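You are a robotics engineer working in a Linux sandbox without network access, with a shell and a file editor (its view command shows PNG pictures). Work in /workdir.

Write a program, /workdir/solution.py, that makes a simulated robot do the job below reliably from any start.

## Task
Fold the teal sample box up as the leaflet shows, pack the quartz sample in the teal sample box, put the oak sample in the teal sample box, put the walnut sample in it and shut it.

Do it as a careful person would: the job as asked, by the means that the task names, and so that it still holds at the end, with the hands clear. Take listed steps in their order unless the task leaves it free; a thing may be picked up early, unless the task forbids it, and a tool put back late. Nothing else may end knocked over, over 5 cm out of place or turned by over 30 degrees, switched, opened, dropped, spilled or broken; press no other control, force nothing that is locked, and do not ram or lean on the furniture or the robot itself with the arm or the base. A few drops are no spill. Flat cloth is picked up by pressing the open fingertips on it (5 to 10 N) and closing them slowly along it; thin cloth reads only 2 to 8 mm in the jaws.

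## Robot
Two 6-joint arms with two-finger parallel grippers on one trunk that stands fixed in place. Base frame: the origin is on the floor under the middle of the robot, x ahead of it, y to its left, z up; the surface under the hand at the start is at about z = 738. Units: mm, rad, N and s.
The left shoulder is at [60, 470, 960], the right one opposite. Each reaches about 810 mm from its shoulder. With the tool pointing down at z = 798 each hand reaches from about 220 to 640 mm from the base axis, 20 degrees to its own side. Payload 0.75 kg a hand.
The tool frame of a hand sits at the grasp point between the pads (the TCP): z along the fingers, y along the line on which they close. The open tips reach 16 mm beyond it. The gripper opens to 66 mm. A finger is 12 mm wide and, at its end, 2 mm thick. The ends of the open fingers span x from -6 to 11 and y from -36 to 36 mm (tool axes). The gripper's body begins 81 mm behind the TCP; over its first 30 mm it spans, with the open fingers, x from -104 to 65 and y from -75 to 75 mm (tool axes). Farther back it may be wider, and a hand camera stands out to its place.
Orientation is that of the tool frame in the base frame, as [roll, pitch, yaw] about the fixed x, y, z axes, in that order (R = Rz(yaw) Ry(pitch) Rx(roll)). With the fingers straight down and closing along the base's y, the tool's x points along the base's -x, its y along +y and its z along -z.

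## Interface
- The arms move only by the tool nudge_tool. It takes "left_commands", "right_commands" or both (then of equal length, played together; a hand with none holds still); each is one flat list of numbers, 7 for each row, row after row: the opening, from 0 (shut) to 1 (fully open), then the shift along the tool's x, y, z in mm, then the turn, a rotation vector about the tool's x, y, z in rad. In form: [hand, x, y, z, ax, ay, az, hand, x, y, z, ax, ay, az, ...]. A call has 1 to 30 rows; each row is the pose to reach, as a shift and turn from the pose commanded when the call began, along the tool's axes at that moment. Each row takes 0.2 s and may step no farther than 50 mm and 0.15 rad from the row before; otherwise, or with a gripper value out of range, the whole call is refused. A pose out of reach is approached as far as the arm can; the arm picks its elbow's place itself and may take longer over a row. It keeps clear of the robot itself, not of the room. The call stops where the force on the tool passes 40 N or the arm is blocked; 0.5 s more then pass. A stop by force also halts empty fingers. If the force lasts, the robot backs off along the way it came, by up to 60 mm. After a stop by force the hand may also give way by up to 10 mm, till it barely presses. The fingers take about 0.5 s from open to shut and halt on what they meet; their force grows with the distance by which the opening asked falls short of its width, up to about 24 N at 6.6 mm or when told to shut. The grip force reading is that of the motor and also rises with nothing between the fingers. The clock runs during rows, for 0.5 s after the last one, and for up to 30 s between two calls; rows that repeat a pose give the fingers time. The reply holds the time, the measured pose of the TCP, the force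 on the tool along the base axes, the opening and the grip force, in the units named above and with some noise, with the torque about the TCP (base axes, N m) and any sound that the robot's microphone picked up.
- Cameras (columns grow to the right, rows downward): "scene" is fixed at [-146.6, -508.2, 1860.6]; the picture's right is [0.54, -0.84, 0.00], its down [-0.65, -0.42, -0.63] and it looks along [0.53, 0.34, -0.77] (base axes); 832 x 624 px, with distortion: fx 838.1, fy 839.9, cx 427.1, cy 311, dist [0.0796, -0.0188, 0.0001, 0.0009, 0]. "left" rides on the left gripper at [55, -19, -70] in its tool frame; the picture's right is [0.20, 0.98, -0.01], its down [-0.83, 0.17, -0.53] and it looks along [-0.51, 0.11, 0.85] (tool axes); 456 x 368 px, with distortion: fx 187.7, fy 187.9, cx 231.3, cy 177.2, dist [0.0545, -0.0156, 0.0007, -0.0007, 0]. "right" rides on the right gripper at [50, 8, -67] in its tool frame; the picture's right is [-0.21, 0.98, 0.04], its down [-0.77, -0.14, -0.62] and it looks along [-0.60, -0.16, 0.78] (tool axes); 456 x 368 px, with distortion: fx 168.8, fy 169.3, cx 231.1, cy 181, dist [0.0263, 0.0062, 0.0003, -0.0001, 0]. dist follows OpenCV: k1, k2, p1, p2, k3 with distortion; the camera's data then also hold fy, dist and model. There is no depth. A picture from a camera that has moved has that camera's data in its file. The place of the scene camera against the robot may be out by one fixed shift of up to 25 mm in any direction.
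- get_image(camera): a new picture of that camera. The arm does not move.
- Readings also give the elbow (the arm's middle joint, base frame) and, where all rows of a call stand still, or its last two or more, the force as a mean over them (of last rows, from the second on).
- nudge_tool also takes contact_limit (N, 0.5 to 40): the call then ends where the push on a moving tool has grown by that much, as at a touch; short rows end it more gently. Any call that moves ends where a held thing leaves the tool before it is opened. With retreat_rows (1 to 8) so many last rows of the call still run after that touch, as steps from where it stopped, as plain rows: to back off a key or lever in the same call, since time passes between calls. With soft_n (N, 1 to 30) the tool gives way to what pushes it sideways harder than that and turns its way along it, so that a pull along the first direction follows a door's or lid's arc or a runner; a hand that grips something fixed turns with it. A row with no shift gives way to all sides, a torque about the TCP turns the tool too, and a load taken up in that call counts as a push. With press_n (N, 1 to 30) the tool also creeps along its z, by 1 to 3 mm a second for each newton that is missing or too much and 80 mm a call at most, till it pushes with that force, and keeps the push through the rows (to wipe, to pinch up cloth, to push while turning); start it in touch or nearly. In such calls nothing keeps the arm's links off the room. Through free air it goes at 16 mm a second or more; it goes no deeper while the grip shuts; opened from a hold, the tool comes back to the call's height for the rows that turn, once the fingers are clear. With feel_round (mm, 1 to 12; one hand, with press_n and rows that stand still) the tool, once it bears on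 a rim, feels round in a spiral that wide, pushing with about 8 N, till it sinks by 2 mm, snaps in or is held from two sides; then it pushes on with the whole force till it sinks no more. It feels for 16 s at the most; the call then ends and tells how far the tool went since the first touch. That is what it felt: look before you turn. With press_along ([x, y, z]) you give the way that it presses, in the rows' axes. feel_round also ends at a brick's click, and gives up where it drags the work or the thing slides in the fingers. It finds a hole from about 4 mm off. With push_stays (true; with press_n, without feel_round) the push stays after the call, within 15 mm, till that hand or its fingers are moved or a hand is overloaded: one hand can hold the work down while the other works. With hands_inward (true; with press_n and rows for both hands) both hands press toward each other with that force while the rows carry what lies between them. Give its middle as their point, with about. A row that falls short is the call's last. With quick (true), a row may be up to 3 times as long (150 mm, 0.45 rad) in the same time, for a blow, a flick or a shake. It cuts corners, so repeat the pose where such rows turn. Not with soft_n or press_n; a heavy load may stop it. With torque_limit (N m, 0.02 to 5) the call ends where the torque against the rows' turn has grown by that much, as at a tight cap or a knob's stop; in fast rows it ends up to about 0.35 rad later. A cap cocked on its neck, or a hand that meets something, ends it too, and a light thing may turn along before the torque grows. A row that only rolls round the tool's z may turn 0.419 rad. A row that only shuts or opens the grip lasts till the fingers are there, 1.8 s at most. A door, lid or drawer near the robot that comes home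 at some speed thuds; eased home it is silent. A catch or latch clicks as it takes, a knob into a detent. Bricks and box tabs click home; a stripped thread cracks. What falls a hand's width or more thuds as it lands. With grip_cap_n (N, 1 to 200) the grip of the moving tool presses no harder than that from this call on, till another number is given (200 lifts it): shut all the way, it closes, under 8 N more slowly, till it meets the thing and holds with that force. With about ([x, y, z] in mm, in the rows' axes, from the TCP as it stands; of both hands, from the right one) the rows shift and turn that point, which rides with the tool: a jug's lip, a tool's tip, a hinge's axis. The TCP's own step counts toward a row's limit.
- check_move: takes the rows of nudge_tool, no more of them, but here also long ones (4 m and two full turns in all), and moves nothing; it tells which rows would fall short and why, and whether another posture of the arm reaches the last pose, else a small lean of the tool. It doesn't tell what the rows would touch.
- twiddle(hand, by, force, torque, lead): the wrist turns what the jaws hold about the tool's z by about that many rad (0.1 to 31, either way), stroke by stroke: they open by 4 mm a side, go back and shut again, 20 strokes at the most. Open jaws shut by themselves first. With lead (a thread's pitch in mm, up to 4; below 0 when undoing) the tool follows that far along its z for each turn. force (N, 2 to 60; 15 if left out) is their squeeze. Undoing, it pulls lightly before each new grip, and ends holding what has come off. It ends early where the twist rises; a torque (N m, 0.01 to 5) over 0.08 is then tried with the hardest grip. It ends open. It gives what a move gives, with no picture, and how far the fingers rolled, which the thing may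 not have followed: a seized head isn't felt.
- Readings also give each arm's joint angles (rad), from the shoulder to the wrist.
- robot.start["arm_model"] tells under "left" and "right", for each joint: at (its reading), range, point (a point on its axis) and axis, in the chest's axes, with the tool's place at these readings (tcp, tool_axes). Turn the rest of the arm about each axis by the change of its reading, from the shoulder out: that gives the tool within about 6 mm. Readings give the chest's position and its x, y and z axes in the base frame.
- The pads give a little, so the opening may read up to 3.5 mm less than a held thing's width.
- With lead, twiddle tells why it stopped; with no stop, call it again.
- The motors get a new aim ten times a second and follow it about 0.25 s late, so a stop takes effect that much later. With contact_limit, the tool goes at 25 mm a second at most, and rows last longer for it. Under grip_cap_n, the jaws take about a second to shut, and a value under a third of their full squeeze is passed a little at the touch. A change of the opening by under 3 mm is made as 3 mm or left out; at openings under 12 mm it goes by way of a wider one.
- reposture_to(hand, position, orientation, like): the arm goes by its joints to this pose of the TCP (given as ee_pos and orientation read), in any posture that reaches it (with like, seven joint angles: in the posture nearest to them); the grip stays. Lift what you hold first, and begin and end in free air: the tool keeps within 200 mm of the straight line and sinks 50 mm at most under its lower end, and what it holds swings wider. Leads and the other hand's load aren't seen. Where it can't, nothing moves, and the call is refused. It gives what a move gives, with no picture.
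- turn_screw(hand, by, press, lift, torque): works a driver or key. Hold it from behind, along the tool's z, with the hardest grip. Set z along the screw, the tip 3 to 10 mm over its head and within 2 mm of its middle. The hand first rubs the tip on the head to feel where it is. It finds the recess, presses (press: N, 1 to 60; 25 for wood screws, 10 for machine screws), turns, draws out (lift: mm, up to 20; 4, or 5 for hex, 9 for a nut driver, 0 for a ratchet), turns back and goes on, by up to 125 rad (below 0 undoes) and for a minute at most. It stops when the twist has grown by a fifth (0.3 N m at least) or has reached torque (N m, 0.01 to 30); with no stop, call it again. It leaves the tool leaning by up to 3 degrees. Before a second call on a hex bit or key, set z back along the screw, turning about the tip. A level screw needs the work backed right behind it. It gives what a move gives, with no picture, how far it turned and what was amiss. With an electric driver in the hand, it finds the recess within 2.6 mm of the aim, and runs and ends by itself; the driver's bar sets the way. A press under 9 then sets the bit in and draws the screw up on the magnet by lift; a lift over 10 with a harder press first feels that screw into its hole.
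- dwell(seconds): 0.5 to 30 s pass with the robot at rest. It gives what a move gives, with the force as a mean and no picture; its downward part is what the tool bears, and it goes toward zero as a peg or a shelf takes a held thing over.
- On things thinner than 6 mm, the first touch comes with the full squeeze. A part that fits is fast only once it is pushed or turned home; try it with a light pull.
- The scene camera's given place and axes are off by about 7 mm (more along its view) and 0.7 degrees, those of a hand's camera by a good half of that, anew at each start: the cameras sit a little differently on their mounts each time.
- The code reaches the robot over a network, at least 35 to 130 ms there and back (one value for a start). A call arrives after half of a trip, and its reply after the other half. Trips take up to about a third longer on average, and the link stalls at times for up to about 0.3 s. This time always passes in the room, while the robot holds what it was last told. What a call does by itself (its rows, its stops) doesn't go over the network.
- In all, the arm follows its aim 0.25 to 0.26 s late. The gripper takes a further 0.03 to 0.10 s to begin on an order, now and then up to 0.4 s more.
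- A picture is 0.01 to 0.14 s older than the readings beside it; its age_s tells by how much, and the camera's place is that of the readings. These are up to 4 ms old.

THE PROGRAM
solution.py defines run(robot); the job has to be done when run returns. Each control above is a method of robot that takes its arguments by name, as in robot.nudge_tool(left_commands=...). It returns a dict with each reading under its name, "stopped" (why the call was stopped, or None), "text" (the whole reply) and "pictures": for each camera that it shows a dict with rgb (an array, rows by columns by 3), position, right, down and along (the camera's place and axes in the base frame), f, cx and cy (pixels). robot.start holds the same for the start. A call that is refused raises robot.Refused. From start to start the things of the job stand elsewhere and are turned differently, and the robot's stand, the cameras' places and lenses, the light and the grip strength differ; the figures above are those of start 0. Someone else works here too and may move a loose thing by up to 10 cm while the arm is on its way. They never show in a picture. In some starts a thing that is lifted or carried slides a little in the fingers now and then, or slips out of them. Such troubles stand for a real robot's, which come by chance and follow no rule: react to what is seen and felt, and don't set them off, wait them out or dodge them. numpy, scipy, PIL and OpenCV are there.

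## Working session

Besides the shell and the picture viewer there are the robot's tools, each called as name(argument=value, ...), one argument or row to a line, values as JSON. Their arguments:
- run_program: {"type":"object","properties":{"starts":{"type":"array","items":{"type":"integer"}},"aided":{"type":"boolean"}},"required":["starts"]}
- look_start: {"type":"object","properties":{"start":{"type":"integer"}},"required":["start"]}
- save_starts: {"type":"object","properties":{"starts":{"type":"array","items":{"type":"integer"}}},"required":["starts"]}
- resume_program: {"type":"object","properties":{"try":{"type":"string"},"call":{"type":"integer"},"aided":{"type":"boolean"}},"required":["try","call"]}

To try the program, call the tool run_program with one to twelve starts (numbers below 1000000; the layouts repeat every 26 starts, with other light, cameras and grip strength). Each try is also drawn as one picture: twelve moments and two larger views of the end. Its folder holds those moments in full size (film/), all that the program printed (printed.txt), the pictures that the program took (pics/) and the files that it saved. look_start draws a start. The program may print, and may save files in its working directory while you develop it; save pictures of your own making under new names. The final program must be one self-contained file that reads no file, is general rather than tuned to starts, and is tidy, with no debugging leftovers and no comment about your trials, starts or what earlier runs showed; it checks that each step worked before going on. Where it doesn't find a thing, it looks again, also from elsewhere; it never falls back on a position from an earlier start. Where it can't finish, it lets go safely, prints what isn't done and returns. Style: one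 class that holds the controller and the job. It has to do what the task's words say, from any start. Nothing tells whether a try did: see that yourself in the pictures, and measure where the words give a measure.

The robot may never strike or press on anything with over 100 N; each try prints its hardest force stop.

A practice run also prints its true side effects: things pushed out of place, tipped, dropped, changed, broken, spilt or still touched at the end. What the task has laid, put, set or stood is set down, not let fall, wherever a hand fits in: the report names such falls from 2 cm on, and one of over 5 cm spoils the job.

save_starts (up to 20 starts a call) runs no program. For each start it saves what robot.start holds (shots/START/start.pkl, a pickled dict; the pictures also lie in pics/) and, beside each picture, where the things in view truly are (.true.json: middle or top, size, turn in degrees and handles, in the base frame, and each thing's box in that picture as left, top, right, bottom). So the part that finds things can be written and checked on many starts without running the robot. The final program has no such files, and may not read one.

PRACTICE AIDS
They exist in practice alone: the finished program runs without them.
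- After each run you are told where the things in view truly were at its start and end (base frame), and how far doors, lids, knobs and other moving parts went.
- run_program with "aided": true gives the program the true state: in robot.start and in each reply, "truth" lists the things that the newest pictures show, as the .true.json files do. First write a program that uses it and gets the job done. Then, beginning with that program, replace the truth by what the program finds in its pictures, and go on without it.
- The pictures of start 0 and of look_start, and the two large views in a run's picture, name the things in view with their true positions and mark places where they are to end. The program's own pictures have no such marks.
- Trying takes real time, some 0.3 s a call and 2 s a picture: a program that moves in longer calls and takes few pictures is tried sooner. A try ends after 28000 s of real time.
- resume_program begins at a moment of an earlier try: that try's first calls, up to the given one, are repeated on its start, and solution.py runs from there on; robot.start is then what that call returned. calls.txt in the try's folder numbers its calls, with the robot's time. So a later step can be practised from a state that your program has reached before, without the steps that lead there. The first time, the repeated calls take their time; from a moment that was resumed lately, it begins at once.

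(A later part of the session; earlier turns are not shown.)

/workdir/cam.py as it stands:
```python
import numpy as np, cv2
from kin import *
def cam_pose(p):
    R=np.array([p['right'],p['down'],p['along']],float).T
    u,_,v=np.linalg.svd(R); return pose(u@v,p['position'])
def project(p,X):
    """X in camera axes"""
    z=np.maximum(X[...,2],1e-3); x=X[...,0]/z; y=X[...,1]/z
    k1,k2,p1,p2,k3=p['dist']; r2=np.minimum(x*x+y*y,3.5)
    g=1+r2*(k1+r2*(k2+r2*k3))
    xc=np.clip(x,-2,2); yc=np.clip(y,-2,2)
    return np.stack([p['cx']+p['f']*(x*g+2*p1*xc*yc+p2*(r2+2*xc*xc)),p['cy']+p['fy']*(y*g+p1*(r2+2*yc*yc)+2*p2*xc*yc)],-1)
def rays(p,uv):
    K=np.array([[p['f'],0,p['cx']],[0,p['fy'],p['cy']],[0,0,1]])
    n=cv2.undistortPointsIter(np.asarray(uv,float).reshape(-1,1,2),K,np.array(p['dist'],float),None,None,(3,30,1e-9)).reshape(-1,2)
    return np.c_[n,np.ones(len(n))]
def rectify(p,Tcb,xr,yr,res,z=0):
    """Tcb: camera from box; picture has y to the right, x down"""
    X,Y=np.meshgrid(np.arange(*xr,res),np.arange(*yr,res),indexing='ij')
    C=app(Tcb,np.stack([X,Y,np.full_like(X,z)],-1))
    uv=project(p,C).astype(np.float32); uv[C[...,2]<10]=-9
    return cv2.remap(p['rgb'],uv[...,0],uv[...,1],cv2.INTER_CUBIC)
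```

```bash
cd /workdir && wc -l *.py && cat motion.py
```

```text
   22 cam.py
   72 dev.py
   25 dev0.py
  129 job.py
   73 job_old.py
   47 kin.py
  145 motion.py
  125 sight.py
    6 solution.py
  644 total
import re
from cam import *
HANDS=('left','right')
TIP=pose(None,[4.0,0.0,16.0])
FRICTION=np.array([2.4,2.3,7.0,2.0,3.2,2.5])*1e-3
DRAG=np.array([0,1.64,0,0,1.,0])*1e-3
SAG=np.array([0,2.4,2.2,8.5,4.3,0])*1e-3
def gravity(h,q):
    T,P,A=chain(h,q); M=[(1,.79,P[1]+.7*(P[2]-P[1])),(2,.74,P[2]+.62*(P[3]-P[2])),(5,.85,app(T,[-4,0,-105]))]
    return sum(m*9.81e-3*(np.cross(c-P,[0,0,-1])*A).sum(1)*(np.arange(6)<=k) for k,m,c in M)
STIFF=np.array([70.,300.,310.,88.,150.,10.])
SOFTLO=QLO+[.05,.05,.5,.1,.05,.06]; SOFTHI=QHI-[.05,.06,.05,.1,.05,.06]
BODY=[[0,y,-102,29] for y in (-54,-20,20,54)]+[[-77,0,-115,40],[0,0,-150,38],[0,0,-200,40]]
FINGER=[[12,13,-60,15.9],[-12,13,-60,15.9],[0,10,-35,15.9],[1,7,-15,11],[2,3,3,6]]
OTHER={'left':'right','right':'left'}
class Halt(Exception): pass
def heading(az,tilt):
    a,t=np.radians([az,tilt]); return np.array([np.sin(t)*np.cos(a),np.sin(t)*np.sin(a),-np.cos(t)])
def orient(az,tilt,yaz):
    """fingers tilted from straight down toward az; their closing line points (seen before tilting) to yaz"""
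    a=np.radians(az)
    return rotmat(np.radians(tilt)*np.array([np.sin(a),-np.cos(a),0]))@rz(np.radians(yaz-90))@ry(np.pi)
class Motion:
    def __init__(s,robot):
        s.robot=robot; s.last=robot.start
        s.jaw={h:min(66.,s.last[h+'_gripper_width']) for h in HANDS}
        s.off={h:np.zeros(6) for h in HANDS}; s.shift={h:np.zeros(3) for h in HANDS}
        s.want={h:s.joints(h) for h in HANDS}
        s.cmd={h:fk(h,q-.77*SAG*gravity(h,q)) for h,q in s.want.items()}
        s.lean={h:np.zeros(6) for h in HANDS}
        s.bias={h:np.zeros(6) for h in HANDS}
        s.box=np.eye(4); s.floor=750.
        s.mount={h:inv(read_pose(s.last,h))@cam_pose(s.last['pictures'][h]) for h in HANDS if h in s.last['pictures']}
        s.force={h:np.zeros(3) for h in HANDS}; s.pushing=dict(s.force); s.finger_y={h:0. for h in HANDS}
    def joints(s,h):
        q=read_q(s.last,h); J=jac(h,q)[:3]
        return q+J.T@np.linalg.solve(J@J.T+np.eye(3)*100**2,np.array(s.last[h+'_ee_pos'])-fk(h,q)[:3,3])
    def arm(s,h,q):
        T,P,A=chain(h,q+s.off[h]); T[:3,3]+=s.shift[h]
        return T,P+s.shift[h],A
    def tip(s,h,q=None): return s.arm(h,s.joints(h) if q is None else q)[0]@TIP
    def goal(s,h): return s.tip(h,s.want[h])
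    def balls(s,h,q,jaw=None):
        """spheres that wrap the hand and forearm: centres, radii, last joint that moves them"""
        T,P,A=s.arm(h,q); w=(s.jaw[h] if jaw is None else jaw)/2
        L=np.array([*BODY,[*s.mount[h][:3,3]-[0,0,8],17]]+[[x,k*(w+y),z,r] for k in (1,-1) for x,y,z,r in FINGER])
        C=np.vstack([app(T,L[:,:3]),[P[3]+u*(P[2]-P[3]) for u in (.15,.3,.5)]])
        return C,np.r_[L[:,3],[34]*3],np.r_[[5]*len(L),[2]*3]
    def gaps(s,h,C,r,other):
        """clearances and the directions in which they grow"""
        d=np.c_[np.maximum(C[:,0]-185,0),0*r,np.maximum(C[:,2]-833,0)]+[1e-3,0,1e-3]; n=np.linalg.norm(d,axis=1)
        G=[(n-r-10,d/n[:,None]),(np.where(r>16,C[:,2]-r-s.floor,99),np.tile([0,0,1.],(len(r),1)))]
        if other is not None:
            D=C[:,None]-other[0]; n=np.linalg.norm(D,axis=2); g=n-r[:,None]-other[1]-10; k=g.argmin(1); i=np.arange(len(r))
            G.append((g[i,k],D[i,k]/n[i,k,None]))
        return G
    def solve(s,h,T,near,other=None,stay=3.,jaw=None,firm=(25,25,25)):
        q=near.copy(); firm=np.array(firm,float); work=[0,s.finger_y[h],0]
        for it in range(40):
            F,P,A=s.arm(h,q); F=F@TIP
            J=[np.cross(A,app(F,work)-P).T*3,firm[:,None]*(F[:3,:3].T@A.T),stay*np.eye(6)]
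            e=[3*(app(T,work)-app(F,work)),firm*rotvec(F[:3,:3].T@T[:3,:3]),stay*(near-q)]
            over=np.clip(q,SOFTLO,SOFTHI)-q; J.append(np.diag(600.*(over!=0))); e.append(600*over)
            C,r,j=s.balls(h,q,jaw); worst=0
            for g,n in s.gaps(h,C,r,other):
                for i in np.where(g<0)[0]:
                    J.append(1.5*(np.cross(A,C[i]-P)@n[i]*(np.arange(6)<=j[i]))[None]); e.append([-1.5*g[i]]); worst=max(worst,-g[i])
            J=np.vstack(J); d=np.linalg.solve(J.T@J+np.eye(6)*(20+it*it*2),J.T@np.concatenate(e))
            q=q+d*min(1,.25/(abs(d).max()+1e-12))
            if abs(d).max()<2e-4: break
        miss=max(np.linalg.norm(e[0])/3,worst/3,abs(over).max()*100)
        return q,miss,np.linalg.norm(e[1])/25
    def best(s,h,T,other=None):
        out=[]
        for b in (1,-1):
            q=ik(h,T@inv(TIP))[0]
            if b<0: q[3:]=(q[3]%(2*np.pi))-np.pi,-q[4],(q[5]%(2*np.pi))-np.pi
            q,miss,turn=s.solve(h,T,np.clip(q-s.off[h],SOFTLO,SOFTHI),other,stay=.3)
            out.append((miss+3*turn+.15*abs(q[3])+.03*abs(q[5]),miss,q))
        _,miss,q=min(out,key=lambda o:o[0])
        if miss>2: raise Halt(f'{h} cannot reach {T[:3,3].round()} {q.round(2)} {miss:.1f}')
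        return q
    def play(s,Q,jaws=None,rate=5,gentle=False,**kw):
        n=len(next(iter(Q.values()))); rows=[{h:(s.cmd[h],s.want[h],s.lean[h],s.jaw[h],s.pushing[h]) for h in Q}]
        for k in range(n):
            old=rows[-1]; new={}
            for h in Q:
                _,want,lean,jaw,F=old[h]; q=Q[h][k]; lean=np.clip(lean+(np.clip((q-want)/.0003,-.17,.17) if gentle else (q-want)/.0015),-1,1)
                d=s.force[h]-F; F=F+d/min(n-k,np.linalg.norm(d)//rate+1); g=gravity(h,q)
                push=jac(h,q+s.off[h],TIP[:3,3]+[0,s.finger_y[h],0])[:3].T@F*1e-3/STIFF
                new[h]=fk(h,np.clip(q+(FRICTION+DRAG*abs(g))*lean-SAG*g-s.bias[h]+push,QLO,QHI)),q,lean,jaws[h][k] if jaws and h in jaws else jaw,F
            parts=max(int(max(np.linalg.norm(D[:3,3])/48,np.linalg.norm(rotvec(D[:3,:3]))/.14))+1 for h in Q for D in [inv(old[h][0])@new[h][0]])
            rows+=[{h:(blend(old[h][0],new[h][0],(i+1)/parts),*new[h][1:]) for h in Q} for i in range(parts)]
        for i in range(1,len(rows),30):
            call=rows[i:i+30]
            s.last=s.robot.nudge_tool(**{h+'_commands':[float(x) for r in call for D in [inv(s.cmd[h])@r[h][0]] for x in (r[h][3]/66,*D[:3,3],*rotvec(D[:3,:3]))] for h in Q},**kw)
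            m=re.search(r'(?:stopped in|as the arm can:) row (\d+)',s.last['text'])
            for h in Q: s.cmd[h],s.want[h],s.lean[h],s.jaw[h],s.pushing[h]=call[int(m.group(1))-1 if m else -1][h]
            if s.last['stopped']:
                for h in HANDS: s.cmd[h]=read_pose(s.last,h); s.want[h]=s.joints(h); s.lean[h]=np.zeros(6); s.pushing[h]=s.force[h]=np.zeros(3)
            s.note('move')
            if m or s.last['stopped']: raise Halt(s.last['stopped'] or [l for l in s.last['text'].split('\n') if 'arm can' in l][0])
    def felt(s,h):
        """force that the fingertip exerts, from how far the joints with little friction are bent"""
        q=s.joints(h); bend=ik(h,s.cmd[h],q)[0]+SAG*gravity(h,q)-q; w=1/np.array([.25,3.9,2.3,.35,1.,.06])
        J=jac(h,q+s.off[h],TIP[:3,3]+[0,s.finger_y[h],0])[:3].T*1e-3
        return np.linalg.lstsq(J*w[:,None],STIFF*bend*w,rcond=None)[0]
    def note(s,*a,**k): pass
    def path(s,speed=60,hold=0,jaw=None,rate=5,gentle=False,**P):
        """straight lines through tip poses (base frame), lists of equal length"""
        P={h:[s.goal(h)]+(list(v) if isinstance(v,list) else [v]) for h,v in P.items()}
        Q={h:[s.want[h]] for h in P}
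        for k in range(1,len(next(iter(P.values())))):
            n=max(int(max(np.linalg.norm(v[k][:3,3]-v[k-1][:3,3])/(speed*.2),np.linalg.norm(rotvec(v[k][:3,:3].T@v[k-1][:3,:3]))/np.clip(speed*.0015,.04,.125)))+1 for v in P.values())
            for i in range(n):
                for h,v in P.items():
                    o=OTHER[h]; q,miss,turn=s.solve(h,blend(v[k-1],v[k],(i+1)/n),Q[h][-1],s.balls(o,Q[o][-1] if o in Q else s.want[o]),stay=8.)
                    if miss>2: raise Halt(f'{h} cannot reach {v[k][:3,3].round()} {q.round(2)} {miss:.1f}')
                    Q[h].append(q)
        parts=np.max([abs(np.diff(q,axis=0)).max(1) for q in Q.values()],0)//.2+1
        Q={h:[a+(b-a)*(i+1)/n for a,b,n in zip(q,q[1:],parts) for i in range(int(n))]+q[-1:]*hold for h,q in Q.items()}
        s.play(Q,{h:np.r_[np.linspace(s.jaw[h],w,len(Q[h])-hold+1)[1:],[w]*hold] for h,w in (jaw or {}).items()},rate,gentle)
    def swing(s,**T):
        """joint-space move"""
        E={}
        for h in T:
            o=OTHER[h]; E[h]=s.best(h,T[h],s.balls(o,E.get(o,s.want[o])) if o in E or o not in T else None)
        n=2
        for h in T:
            F=[fk(h,s.want[h]+u*(E[h]-s.want[h])) for u in np.linspace(0,1,9)]
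            n=max(n,int(8*1.57*max(max(np.linalg.norm(a[:3,3]-b[:3,3])/36,np.linalg.norm(rotvec(a[:3,:3].T@b[:3,:3]))/.125) for a,b in zip(F,F[1:])))+2)
        s.play({h:[s.want[h]+(.5-.5*np.cos(np.pi*(i+1)/n))*(E[h]-s.want[h]) for i in range(n)] for h in T})
    def settle(s,*hands,tol=1.0):
        for k in range(4):
            Q={}
            for h in hands:
                if np.linalg.norm(s.tip(h)[:3,3]-s.goal(h)[:3,3])>tol:
                    q=s.joints(h); Q[h]=[s.want[h]]; e=q-s.want[h]
                    s.bias[h]=np.clip(s.bias[h]+.7*e,-.04,.04); s.want[h]=s.want[h]+np.sign(e)*np.maximum(abs(e)-.001,0)
            if not Q: return
            s.play(Q)
    def grip(s,h,w,rows=3,**kw):
        s.jaw[h]=w; s.play({h:[s.want[h]]*rows},**kw)
        return s.last[h+'_gripper_width']
    def at(s,p,R,y=0): return s.box@pose(R,np.array(p,float)-R[:,1]*y)
```

```bash
cd /workdir && cat job.py && cat dev.py && cat solution.py
```

```text
from sight import *
WORK=(415.,0.)
AHEAD,LEFT,UP=np.eye(3)
CREASE=230.
class Job(Sight):
    def reachable(s,h,p,yaz,least=0):
        """pose with the tip at p, tilted away from the shoulder no more than the reach asks"""
        d=p-SHOULDER[h]; r=np.hypot(*d[:2]); az=np.degrees(np.arctan2(d[1],d[0]))
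        return pose(orient(az,max(least,np.degrees(np.arcsin(np.clip((r-555)/215,0,.8)))),yaz),p)
    def drag(s,target):
        up=lambda z:pose(None,[0,0,z]); spots={}
        far=lambda h,p:max(np.linalg.norm((app(B,p)-SHOULDER[h])[:2]) for B in (s.box,target))
        for h in HANDS:
            p=np.array([0,(-125 if s.fold['Rs']<20 else -55) if h=='right' else 250,1.5]); p[0]=np.clip(330-app(s.box,p)[0],-25,70)
            if far(h,p)<690: spots[h]=p
        if len(spots)<2:
            p=np.array([0,65,1.5]); spots={min(HANDS,key=lambda h:far(h,p)):p}
        for h in HANDS: s.jaw[h]=0.
        on=lambda h,u,z=0:up(z)@s.reachable(h,app(blend(s.box,target,u),spots[h]),90+20*SIDE[h])
        s.swing(**{h:on(h,0,70) if h in spots else pose(orient(0,0,90+20*SIDE[h]),[300,-300*SIDE[h],950]) for h in HANDS})
        s.path(speed=100,**{h:on(h,0) for h in spots})
        for h in spots: s.force[h]=np.array([0,0,-8.])
        s.path(**{h:on(h,0) for h in spots}); start={h:s.tip(h)[:3,3]-s.goal(h)[:3,3] for h in spots}
        s.path(speed=80,**{h:[on(h,u) for u in (.25,.5,.75,1)] for h in spots})
        for k in range(2):
            s.path(**{h:pose(None,(on(h,1)[:3,3]+start[h]-s.tip(h)[:3,3])*[1,1,0])@s.goal(h) for h in spots})
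        s.path(**{h:on(h,1) for h in spots})
        for h in spots: s.force[h]=np.zeros(3)
        s.path(speed=150,**{h:on(h,1,130) for h in spots})
        for h in HANDS: s.jaw[h]=66.
    def centre_blank(s):
        for k in range(4):
            target=pose(None,[*WORK,s.box[2,3]]); D=inv(target)@s.box
            if k and np.linalg.norm(D[:2,3])<10 and abs(D[1,0])<.035: break
            s.drag(target); views=s.overview(); s.box=s.rough(views)[0]; s.locate(views)
        return s.survey(views)
    def spot(s,h,p,yaz=None):
        """nearly upright shut fingers with their end at p (box frame)"""
        T=s.reachable(h,app(s.box,p),90+20*SIDE[h] if yaz is None else yaz)
        return lift(T,4.5*abs(T[2,0]))
    def press(s,h,T,force=20):
        s.path(speed=120,**{h:lift(T,12)}); s.path(**{h:lift(T,1)}); s.force[h]=-force*UP; s.grip(h,0,4)
    def unpin(s,h):
        G=s.goal(h); s.force[h]=0*UP; s.grip(h,s.jaw[h],4); s.path(speed=150,**{h:[lift(G,z) for z in (3,7,12,110)]})
    def finger(s,p,R,out,jaw=66):
        """hand pose that puts the lowest corner of the open finger on the side 'out' at p (box frame)"""
        return s.at(np.add(p,[0,0,4.5*abs(R[2,0])]),R,(jaw/2-.4)*np.sign(R[:,1]@out))
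    def push(s,h,F):
        F=s.box[:3,:3]@np.array(F,float); s.force[h]=F; o=OTHER[h]
        if s.force[o][2]: s.force[o]=np.r_[-.5*F[:2],s.force[o][2]]
    def both(s,h,P,**kw):
        o=OTHER[h]; s.path(**kw,**{h:P,o:[s.goal(o)]*len(P)})
    def stand_back(s):
        s.jaw={h:66. for h in HANDS}
        s.swing(**{h:s.at([-20,30-125*SIDE[h],150],orient(90*SIDE[h],35,90-75*SIDE[h])) for h in HANDS})
    def inspect(s):
        s.stand_back(); s.measure(s.look())
    def lift_edge(s,h,c,out,length,R):
        """raise a flat panel by pushing a fingertip's corner against its cut edge; tells whether the corner held"""
        way=lambda a:turn(out,UP,a); at=lambda a,r,z:s.finger(c+(length+r)*way(a)+z*UP,R,out); bend=CREASE/length
        s.path(speed=120,**{h:at(0,7,12)}); s.path(speed=25,**{h:[at(0,6,1),at(0,4,-3),at(0,-1,-3)]})
        s.push(h,-(7+bend)*out); s.both(h,[at(0,-1,-3)],hold=2); z=-3-s.lag(h)[2]
        s.push(h,-(7+bend)*out+1.5*UP); s.both(h,[at(0,-1,z+1)],speed=max(z+4,1)/2.4,gentle=True,rate=.13); held=0
        for a in (10,22,36):
            s.push(h,-2.4*bend*way(a)+bend*way(a+90)); s.both(h,[at(a,0,z)],speed=length*.4,rate=1)
            if s.lag(h)@s.box[:3,:3]@out>8+length/25: break
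            held=a
        s.push(h,0*UP); s.both(h,[at(a,r,z) for r in (3,10,20)])
        return held>20
    def fold_flat(s,name,h,along,z0,z1,pin,most):
        """fold a panel that lies on the table up and far over, so that it stays upright"""
        _,c,out,P=PANELS[name]; out=np.array([*out,0.]); edge=abs(np.cross(out,UP)); c=np.array([*c,0.])+along*edge; o=OTHER[h]
        length=108 if name=='fw' else (np.array(P)@out[:2]).max()-c@out; way=lambda a:turn(out,UP,a); s.tag=name; bend=CREASE/length
        low=-edge*np.sign(edge@z0); hand=lambda a:facing(unit(z0)+min(a/80,1)*(unit(z1)-unit(z0)),low)
        def at(a,extra=0):
            R=hand(a); d=unit(unit(edge*(R[:,2]@edge)-R[:,2])+.07*out); E=c+length*way(a)-1.5*way(a+90)
            return s.finger(E+extra*out-(d*min(12,(E[2]+1)/d[2]) if d@way(a+90)>0 else 12*way(a)),R,out)
        s.finger_y[h]=32.6*np.sign(hand(0)[:,1]@out); s.jaw={h:66.,o:0.}; P=s.pin_pose(o,pin); s.swing(**{o:lift(P,80),h:lift(at(s.fold[name],8),70)}); s.press(o,P)
        if s.fold[name]>6 or any(s.lift_edge(h,c,out,length,facing(z0,low-.45*out)) for k in range(2)):
            a=max(s.fold[name],6); s.path(speed=120,**{h:lift(at(a,10),12)}); s.path(speed=30,**{h:[at(a,10),at(a,-2)]})
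            s.push(h,-4*out); s.both(h,[at(a,-2)],hold=1)
            for b in (a+25,90,.5*(90+most),most):
                s.push(h,bend*way(b+80)-3*out*(b<70)); s.both(h,[at(x,-2*(b<70)) for x in np.linspace(a,b,5)[1:]]); a=b
            for k in range(3*(most>140)):
                s.bear(h,s.box[:3,:3]@way(a+90),16); s.grip(h,66,5)
            s.push(h,0*UP); s.both(h,[at(x) for x in np.linspace(most,.4*most,7)[1:]])
        s.path(speed=120,**{h:lift(s.goal(h),70)}); s.finger_y[h]=0.; s.unpin(o); s.inspect()
    def pin_pose(s,h,p):
        return s.at([*p,3],facing([.1,.35*SIDE[h],-1],[0,SIDE[h],0]))
    def lag(s,h):
        p=[0,s.finger_y[h],0]; return app(s.goal(h),p)-app(s.tip(h),p)
    def bring(s,x,y):
        for k in range(4):
            target=pose(None,[x,y,s.box[2,3]]); D=inv(target)@s.box
            if abs(D[0,3])<8 and abs(D[1,3])<14 and abs(D[1,0])<.05: return
            s.tag='bring'; s.drag(target); s.inspect()
        raise Halt('box does not slide')
    def bear(s,h,n,most):
        """raise the push along n (base frame) by what the tip's lag asks"""
        J=jac(h,s.want[h]+s.off[h],TIP[:3,3]+[0,s.finger_y[h],0])[:3]; lag=s.lag(h)@n
        s.force[h]=n*np.clip(np.linalg.norm(s.force[h])+lag/((n@J)**2/STIFF*1e-3).sum(),0,most)
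    def fold_ear(s,name,most):
        side,c,out,_=PANELS[name]; k=PANELS[side][2][0]; out=np.array([*out,0.]); h='left' if out[1]>0 else 'right'; o=OTHER[h]; s.tag=name
        c=np.array([k*91.5,c[1],28]); way=lambda a:turn(out,-k*AHEAD,a)
        at=lambda a:s.spot(h,c+40*way(a)-12*way(a+90),90)
        G=s.at([k*91.5,-out[1]*25,28],facing([0,out[1]*(.6 if k>0 else .3),-1],[0,SIDE[o],0]))
        s.jaw={h:0.,o:50.}; a=s.fold[name]-20; s.swing(**{o:lift(G,60),h:lift(at(a),60)}); s.path(speed=100,**{o:G,h:at(a)})
        s.grip(o,0,1); s.force[o]=-8*UP; s.grip(o,0,2)
        s.path(**{h:[at(x) for x in np.linspace(a,most,12)[1:]]},hold=3); s.snap('scene',h)
        s.path(**{h:[at(x) for x in np.linspace(most,70,6)[1:]]})
        s.force[o]=0*UP; s.grip(o,0,2); s.grip(o,50,1); s.path(speed=120,**{g:lift(s.goal(g),70) for g in HANDS}); s.inspect()
    def roll_front(s):
        h,o='right','left'; s.tag='roll'; hand=lambda lean:facing(turn(-UP,LEFT,lean),-AHEAD)
        at=lambda p,lean,w:s.at(p,hand(lean),w/2); foot=-96.5*LEFT; top=foot+LEFT+51*UP; brow=top+6*LEFT; way=lambda a:turn(-LEFT,UP,a)
        a=s.fold['fw']-15; P=s.pin_pose(o,(0,50)); s.jaw={h:0.,o:0.}; T=at(foot+70*way(a),35,0)
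        s.swing(**{o:lift(P,80),h:at(foot+70*way(a)+[0,-50,90],35,0)}); s.press(o,P)
        s.path(speed=120,**{h:[at(foot+70*way(a)-50*LEFT,35,0),T]})
        s.push(h,3*LEFT); s.both(h,[at(foot+70*way(b)-3*way(b+90),35,0) for b in np.linspace(a,92,5)[1:]])
        for b,F in ((120,7),(150,10),(175,12)):
            s.push(h,F*way(b+100)); s.both(h,[at(top+20*way(b)-2.5*way(b+90),35-(b-90)/7,0)],speed=30)
        for b,r,lean,w in ((15,25,22,48),(20,36,22,54),(40,38,15,48),(60,40,8,36),(78,42,3,24),(88,42,0,15)):
            s.push(h,5*way(b+255)*[0,0,1]); s.both(h,[at(brow+r*way(180+b)-1.5*way(b+270),lean,w)],speed=40,jaw={h:w})
        s.snap('scene',h); s.push(h,0*UP); s.both(h,[at([0,-93,9],0,0)],jaw={h:0},hold=3); s.snap('scene',h)
        s.grip(h,40); s.path(speed=120,**{h:lift(s.goal(h),100)}); s.unpin(o); s.inspect()
def facing(z,edge):
    """fingers along z, their inner faces along the direction edge"""
    z=unit(z); c=unit(np.cross(z,edge)); return np.c_[np.cross(c,z),c,z]
def lift(T,z): return pose(None,[0,0,z])@T
def turn(a,b,deg): return np.cos(np.radians(deg))*a+np.sin(np.radians(deg))*b
import pickle,time,os,sys,traceback
from job import *
np.set_printoptions(linewidth=200,suppress=True,precision=1)
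SHORT={'left side':'Ls','right side':'Rs','left front ear':'Lfe','right front ear':'Rfe','left back ear':'Lbe','right back ear':'Rbe','front wall':'fw','wall top':'wt','inner wall':'iw','back wall':'bw','lid':'lid','left lid wing':'Lw','right lid wing':'Rw','lid flap':'flap'}
class Dev:
    calls=0; quiet=False; gauge=np.eye(4)
    def settle(s,*a,**k):
        q=s.quiet; s.quiet=True; super().settle(*a,**k); s.quiet=q
    def begin(s):
        s.f=open('log.pkl','wb'); s.txt=open('log.txt','w'); s.tag=''; s.shown={}; s.prev={}
        pickle.dump(dict(kind='start',r=s.robot.start),s.f)
    def say(s,*a): print(*a,file=s.txt,flush=True)
    def angles(s,r=None):
        return {SHORT[t['name'][16:]]:t['now'] for t in (r or s.last).get('truth',[]) if 'now' in t}
    def true_box(s,r=None):
        th={t['name'][16:]:t for t in (r or s.last).get('truth',[]) if t['name'].startswith('teal')}
        M={'':(0,0),'left side':(-91.5,0),'right side':(91.5,0),'front wall':(0,-96.5),'back wall':(0,96.6)}
        ks=[k for k in M if k in th]
        if len(ks)<2: return None
        A=np.array([[*M[k],0] for k in ks]); B=np.array([th[k].get('pivot',th[k]['centre']) for k in ks]); a=A-A.mean(0); b=B-B.mean(0)
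        y=np.arctan2((a[:,0]*b[:,1]-a[:,1]*b[:,0]).sum(),(a[:,:2]*b[:,:2]).sum()); s.tilt=th.get('',{}).get('tilt')
        return s.gauge@pose(rz(y),B.mean(0)-rz(y)@A.mean(0))
    def state(s): return {k:v for k,v in s.__dict__.items() if k not in('quiet','robot','f','txt','last','views','outline')}
    def note(s,kind,r=None,**k):
        s.calls+=1
        pickle.dump(dict(kind=kind,r=r or s.last,last=s.last,state=s.state(),n=s.calls,**k),s.f); s.f.flush()
        if kind=='move': s.things={}
        s.seen.update(s.angles(r)); s.things.update({t['name']:t for t in (r or s.last).get('truth',[])})
        if kind!='move': return
        out=f'{s.calls} {s.tag}'
        for h in HANDS:
            I=inv(s.box); p=(I@s.tip(h))[:3,3]; g=(I@s.goal(h))[:3,3]
            key=np.r_[p,g,s.last[h+'_gripper_width'],s.felt(h)/2]
            if h in s.prev and abs(key-s.prev[h]).max()<1: continue
            s.prev[h]=key
            out+=' %s(%.0f %.0f %.1f|%.0f %.0f %.0f|w%.0f F%.0f %.0f %.0f)'%(h[0].upper(),*p,*(p-g),s.last[h+'_gripper_width'],*(I[:3,:3]@s.felt(h)))
        A=s.angles(); B=s.true_box()
        if B is not None:
            D=inv(s.box)@B; A.update(bx=D[0,3],by=D[1,3],bz=D[2,3],byaw=np.degrees(np.arctan2(D[1,0],D[0,0])),tilt=s.tilt or 0)
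        for n,a in A.items():
            if abs(a-s.shown.get(n,0))>=1.8: out+=f' {n}={a:.0f}'; s.shown[n]=a
        for l in s.last['text'].split('\n'):
            if not l.startswith(('left_','right_','t:','chest','stops so')) and 'allow' not in l: out+=' !'+l[:200]
        s.line=out.replace('-0 ','0 ').replace('-0|','0|')
        if not s.quiet or '!' in out or (s.quiet==2 and '=' in out): s.say(s.line)
    def mark(s):
        pickle.dump(dict(kind='mark',last=s.last,state=s.state(),n=s.calls),s.f); s.f.flush(); s.say(s.calls,'MARK')
    def snap(s,*cams):
        for c in cams or ('scene',):
            r=s.robot.get_image(camera=c); s.note('pic',r,cam=c)
    def restore(s,run,call):
        sys.path.insert(0,'/workdir/tools'); from lg import load
        import glob
        E=[e for d in glob.glob(f'/workdir/runs/{run}*') for e in load(os.path.basename(d)) if e.get('n')==call or (call is None and 'n' in e)][::-1]
        e=min(E,key=lambda e:sum(abs(np.array(e['last'][k])-s.last[k]).sum() for k in ('left_ee_pos','right_ee_pos'))+.1*abs(e['last']['t']-s.last['t'])); s.__dict__.update(e['state']); s.shown={}; s.prev={}
        s.say('restored',np.array(e['last']['left_ee_pos'])-s.last['left_ee_pos'],np.array(e['last']['right_ee_pos'])-s.last['right_ee_pos'])
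class X(Dev,Job):
    def __init__(s,robot):
        super().__init__(robot); s.begin(); s.fold={n:0. for n in PANELS}; s.seen={}; s.things={}
    def measure(s,views):
        s.fold.update(s.seen); s.box=s.true_box(dict(truth=list(s.things.values()))); s.say('   fold',{k:round(v) for k,v in s.fold.items() if abs(v)>1.5},'box',s.box[:3,3],round(np.degrees(np.arctan2(s.box[1,0],s.box[0,0])),1))
    def known(s):
        s.off={'left':np.array([42.6,15,-12,-124.3,1,-6.1])*1e-3,'right':np.array([5.8,2,5,7.2,-34,56.8])*1e-3}
        c,y=pickle.load(open('/workdir/shots/poses.pkl','rb'))[1]; s.box=pose(rz(y),c)
def guarded(job,cls=None):
    def run(robot):
        s=(cls or X)(robot)
        try: job(s)
        except Exception as e:
            s.say('9999 EXC',repr(e)[:300],[(f.name,f.lineno) for f in traceback.extract_tb(e.__traceback__)][1:])
            s.snap('scene')
    return run
import sys; sys.path.insert(0,'/workdir')
from dev import *
@guarded
def run(s):
    s.restore('047',293)
    s.roll_front(); s.mark()
```

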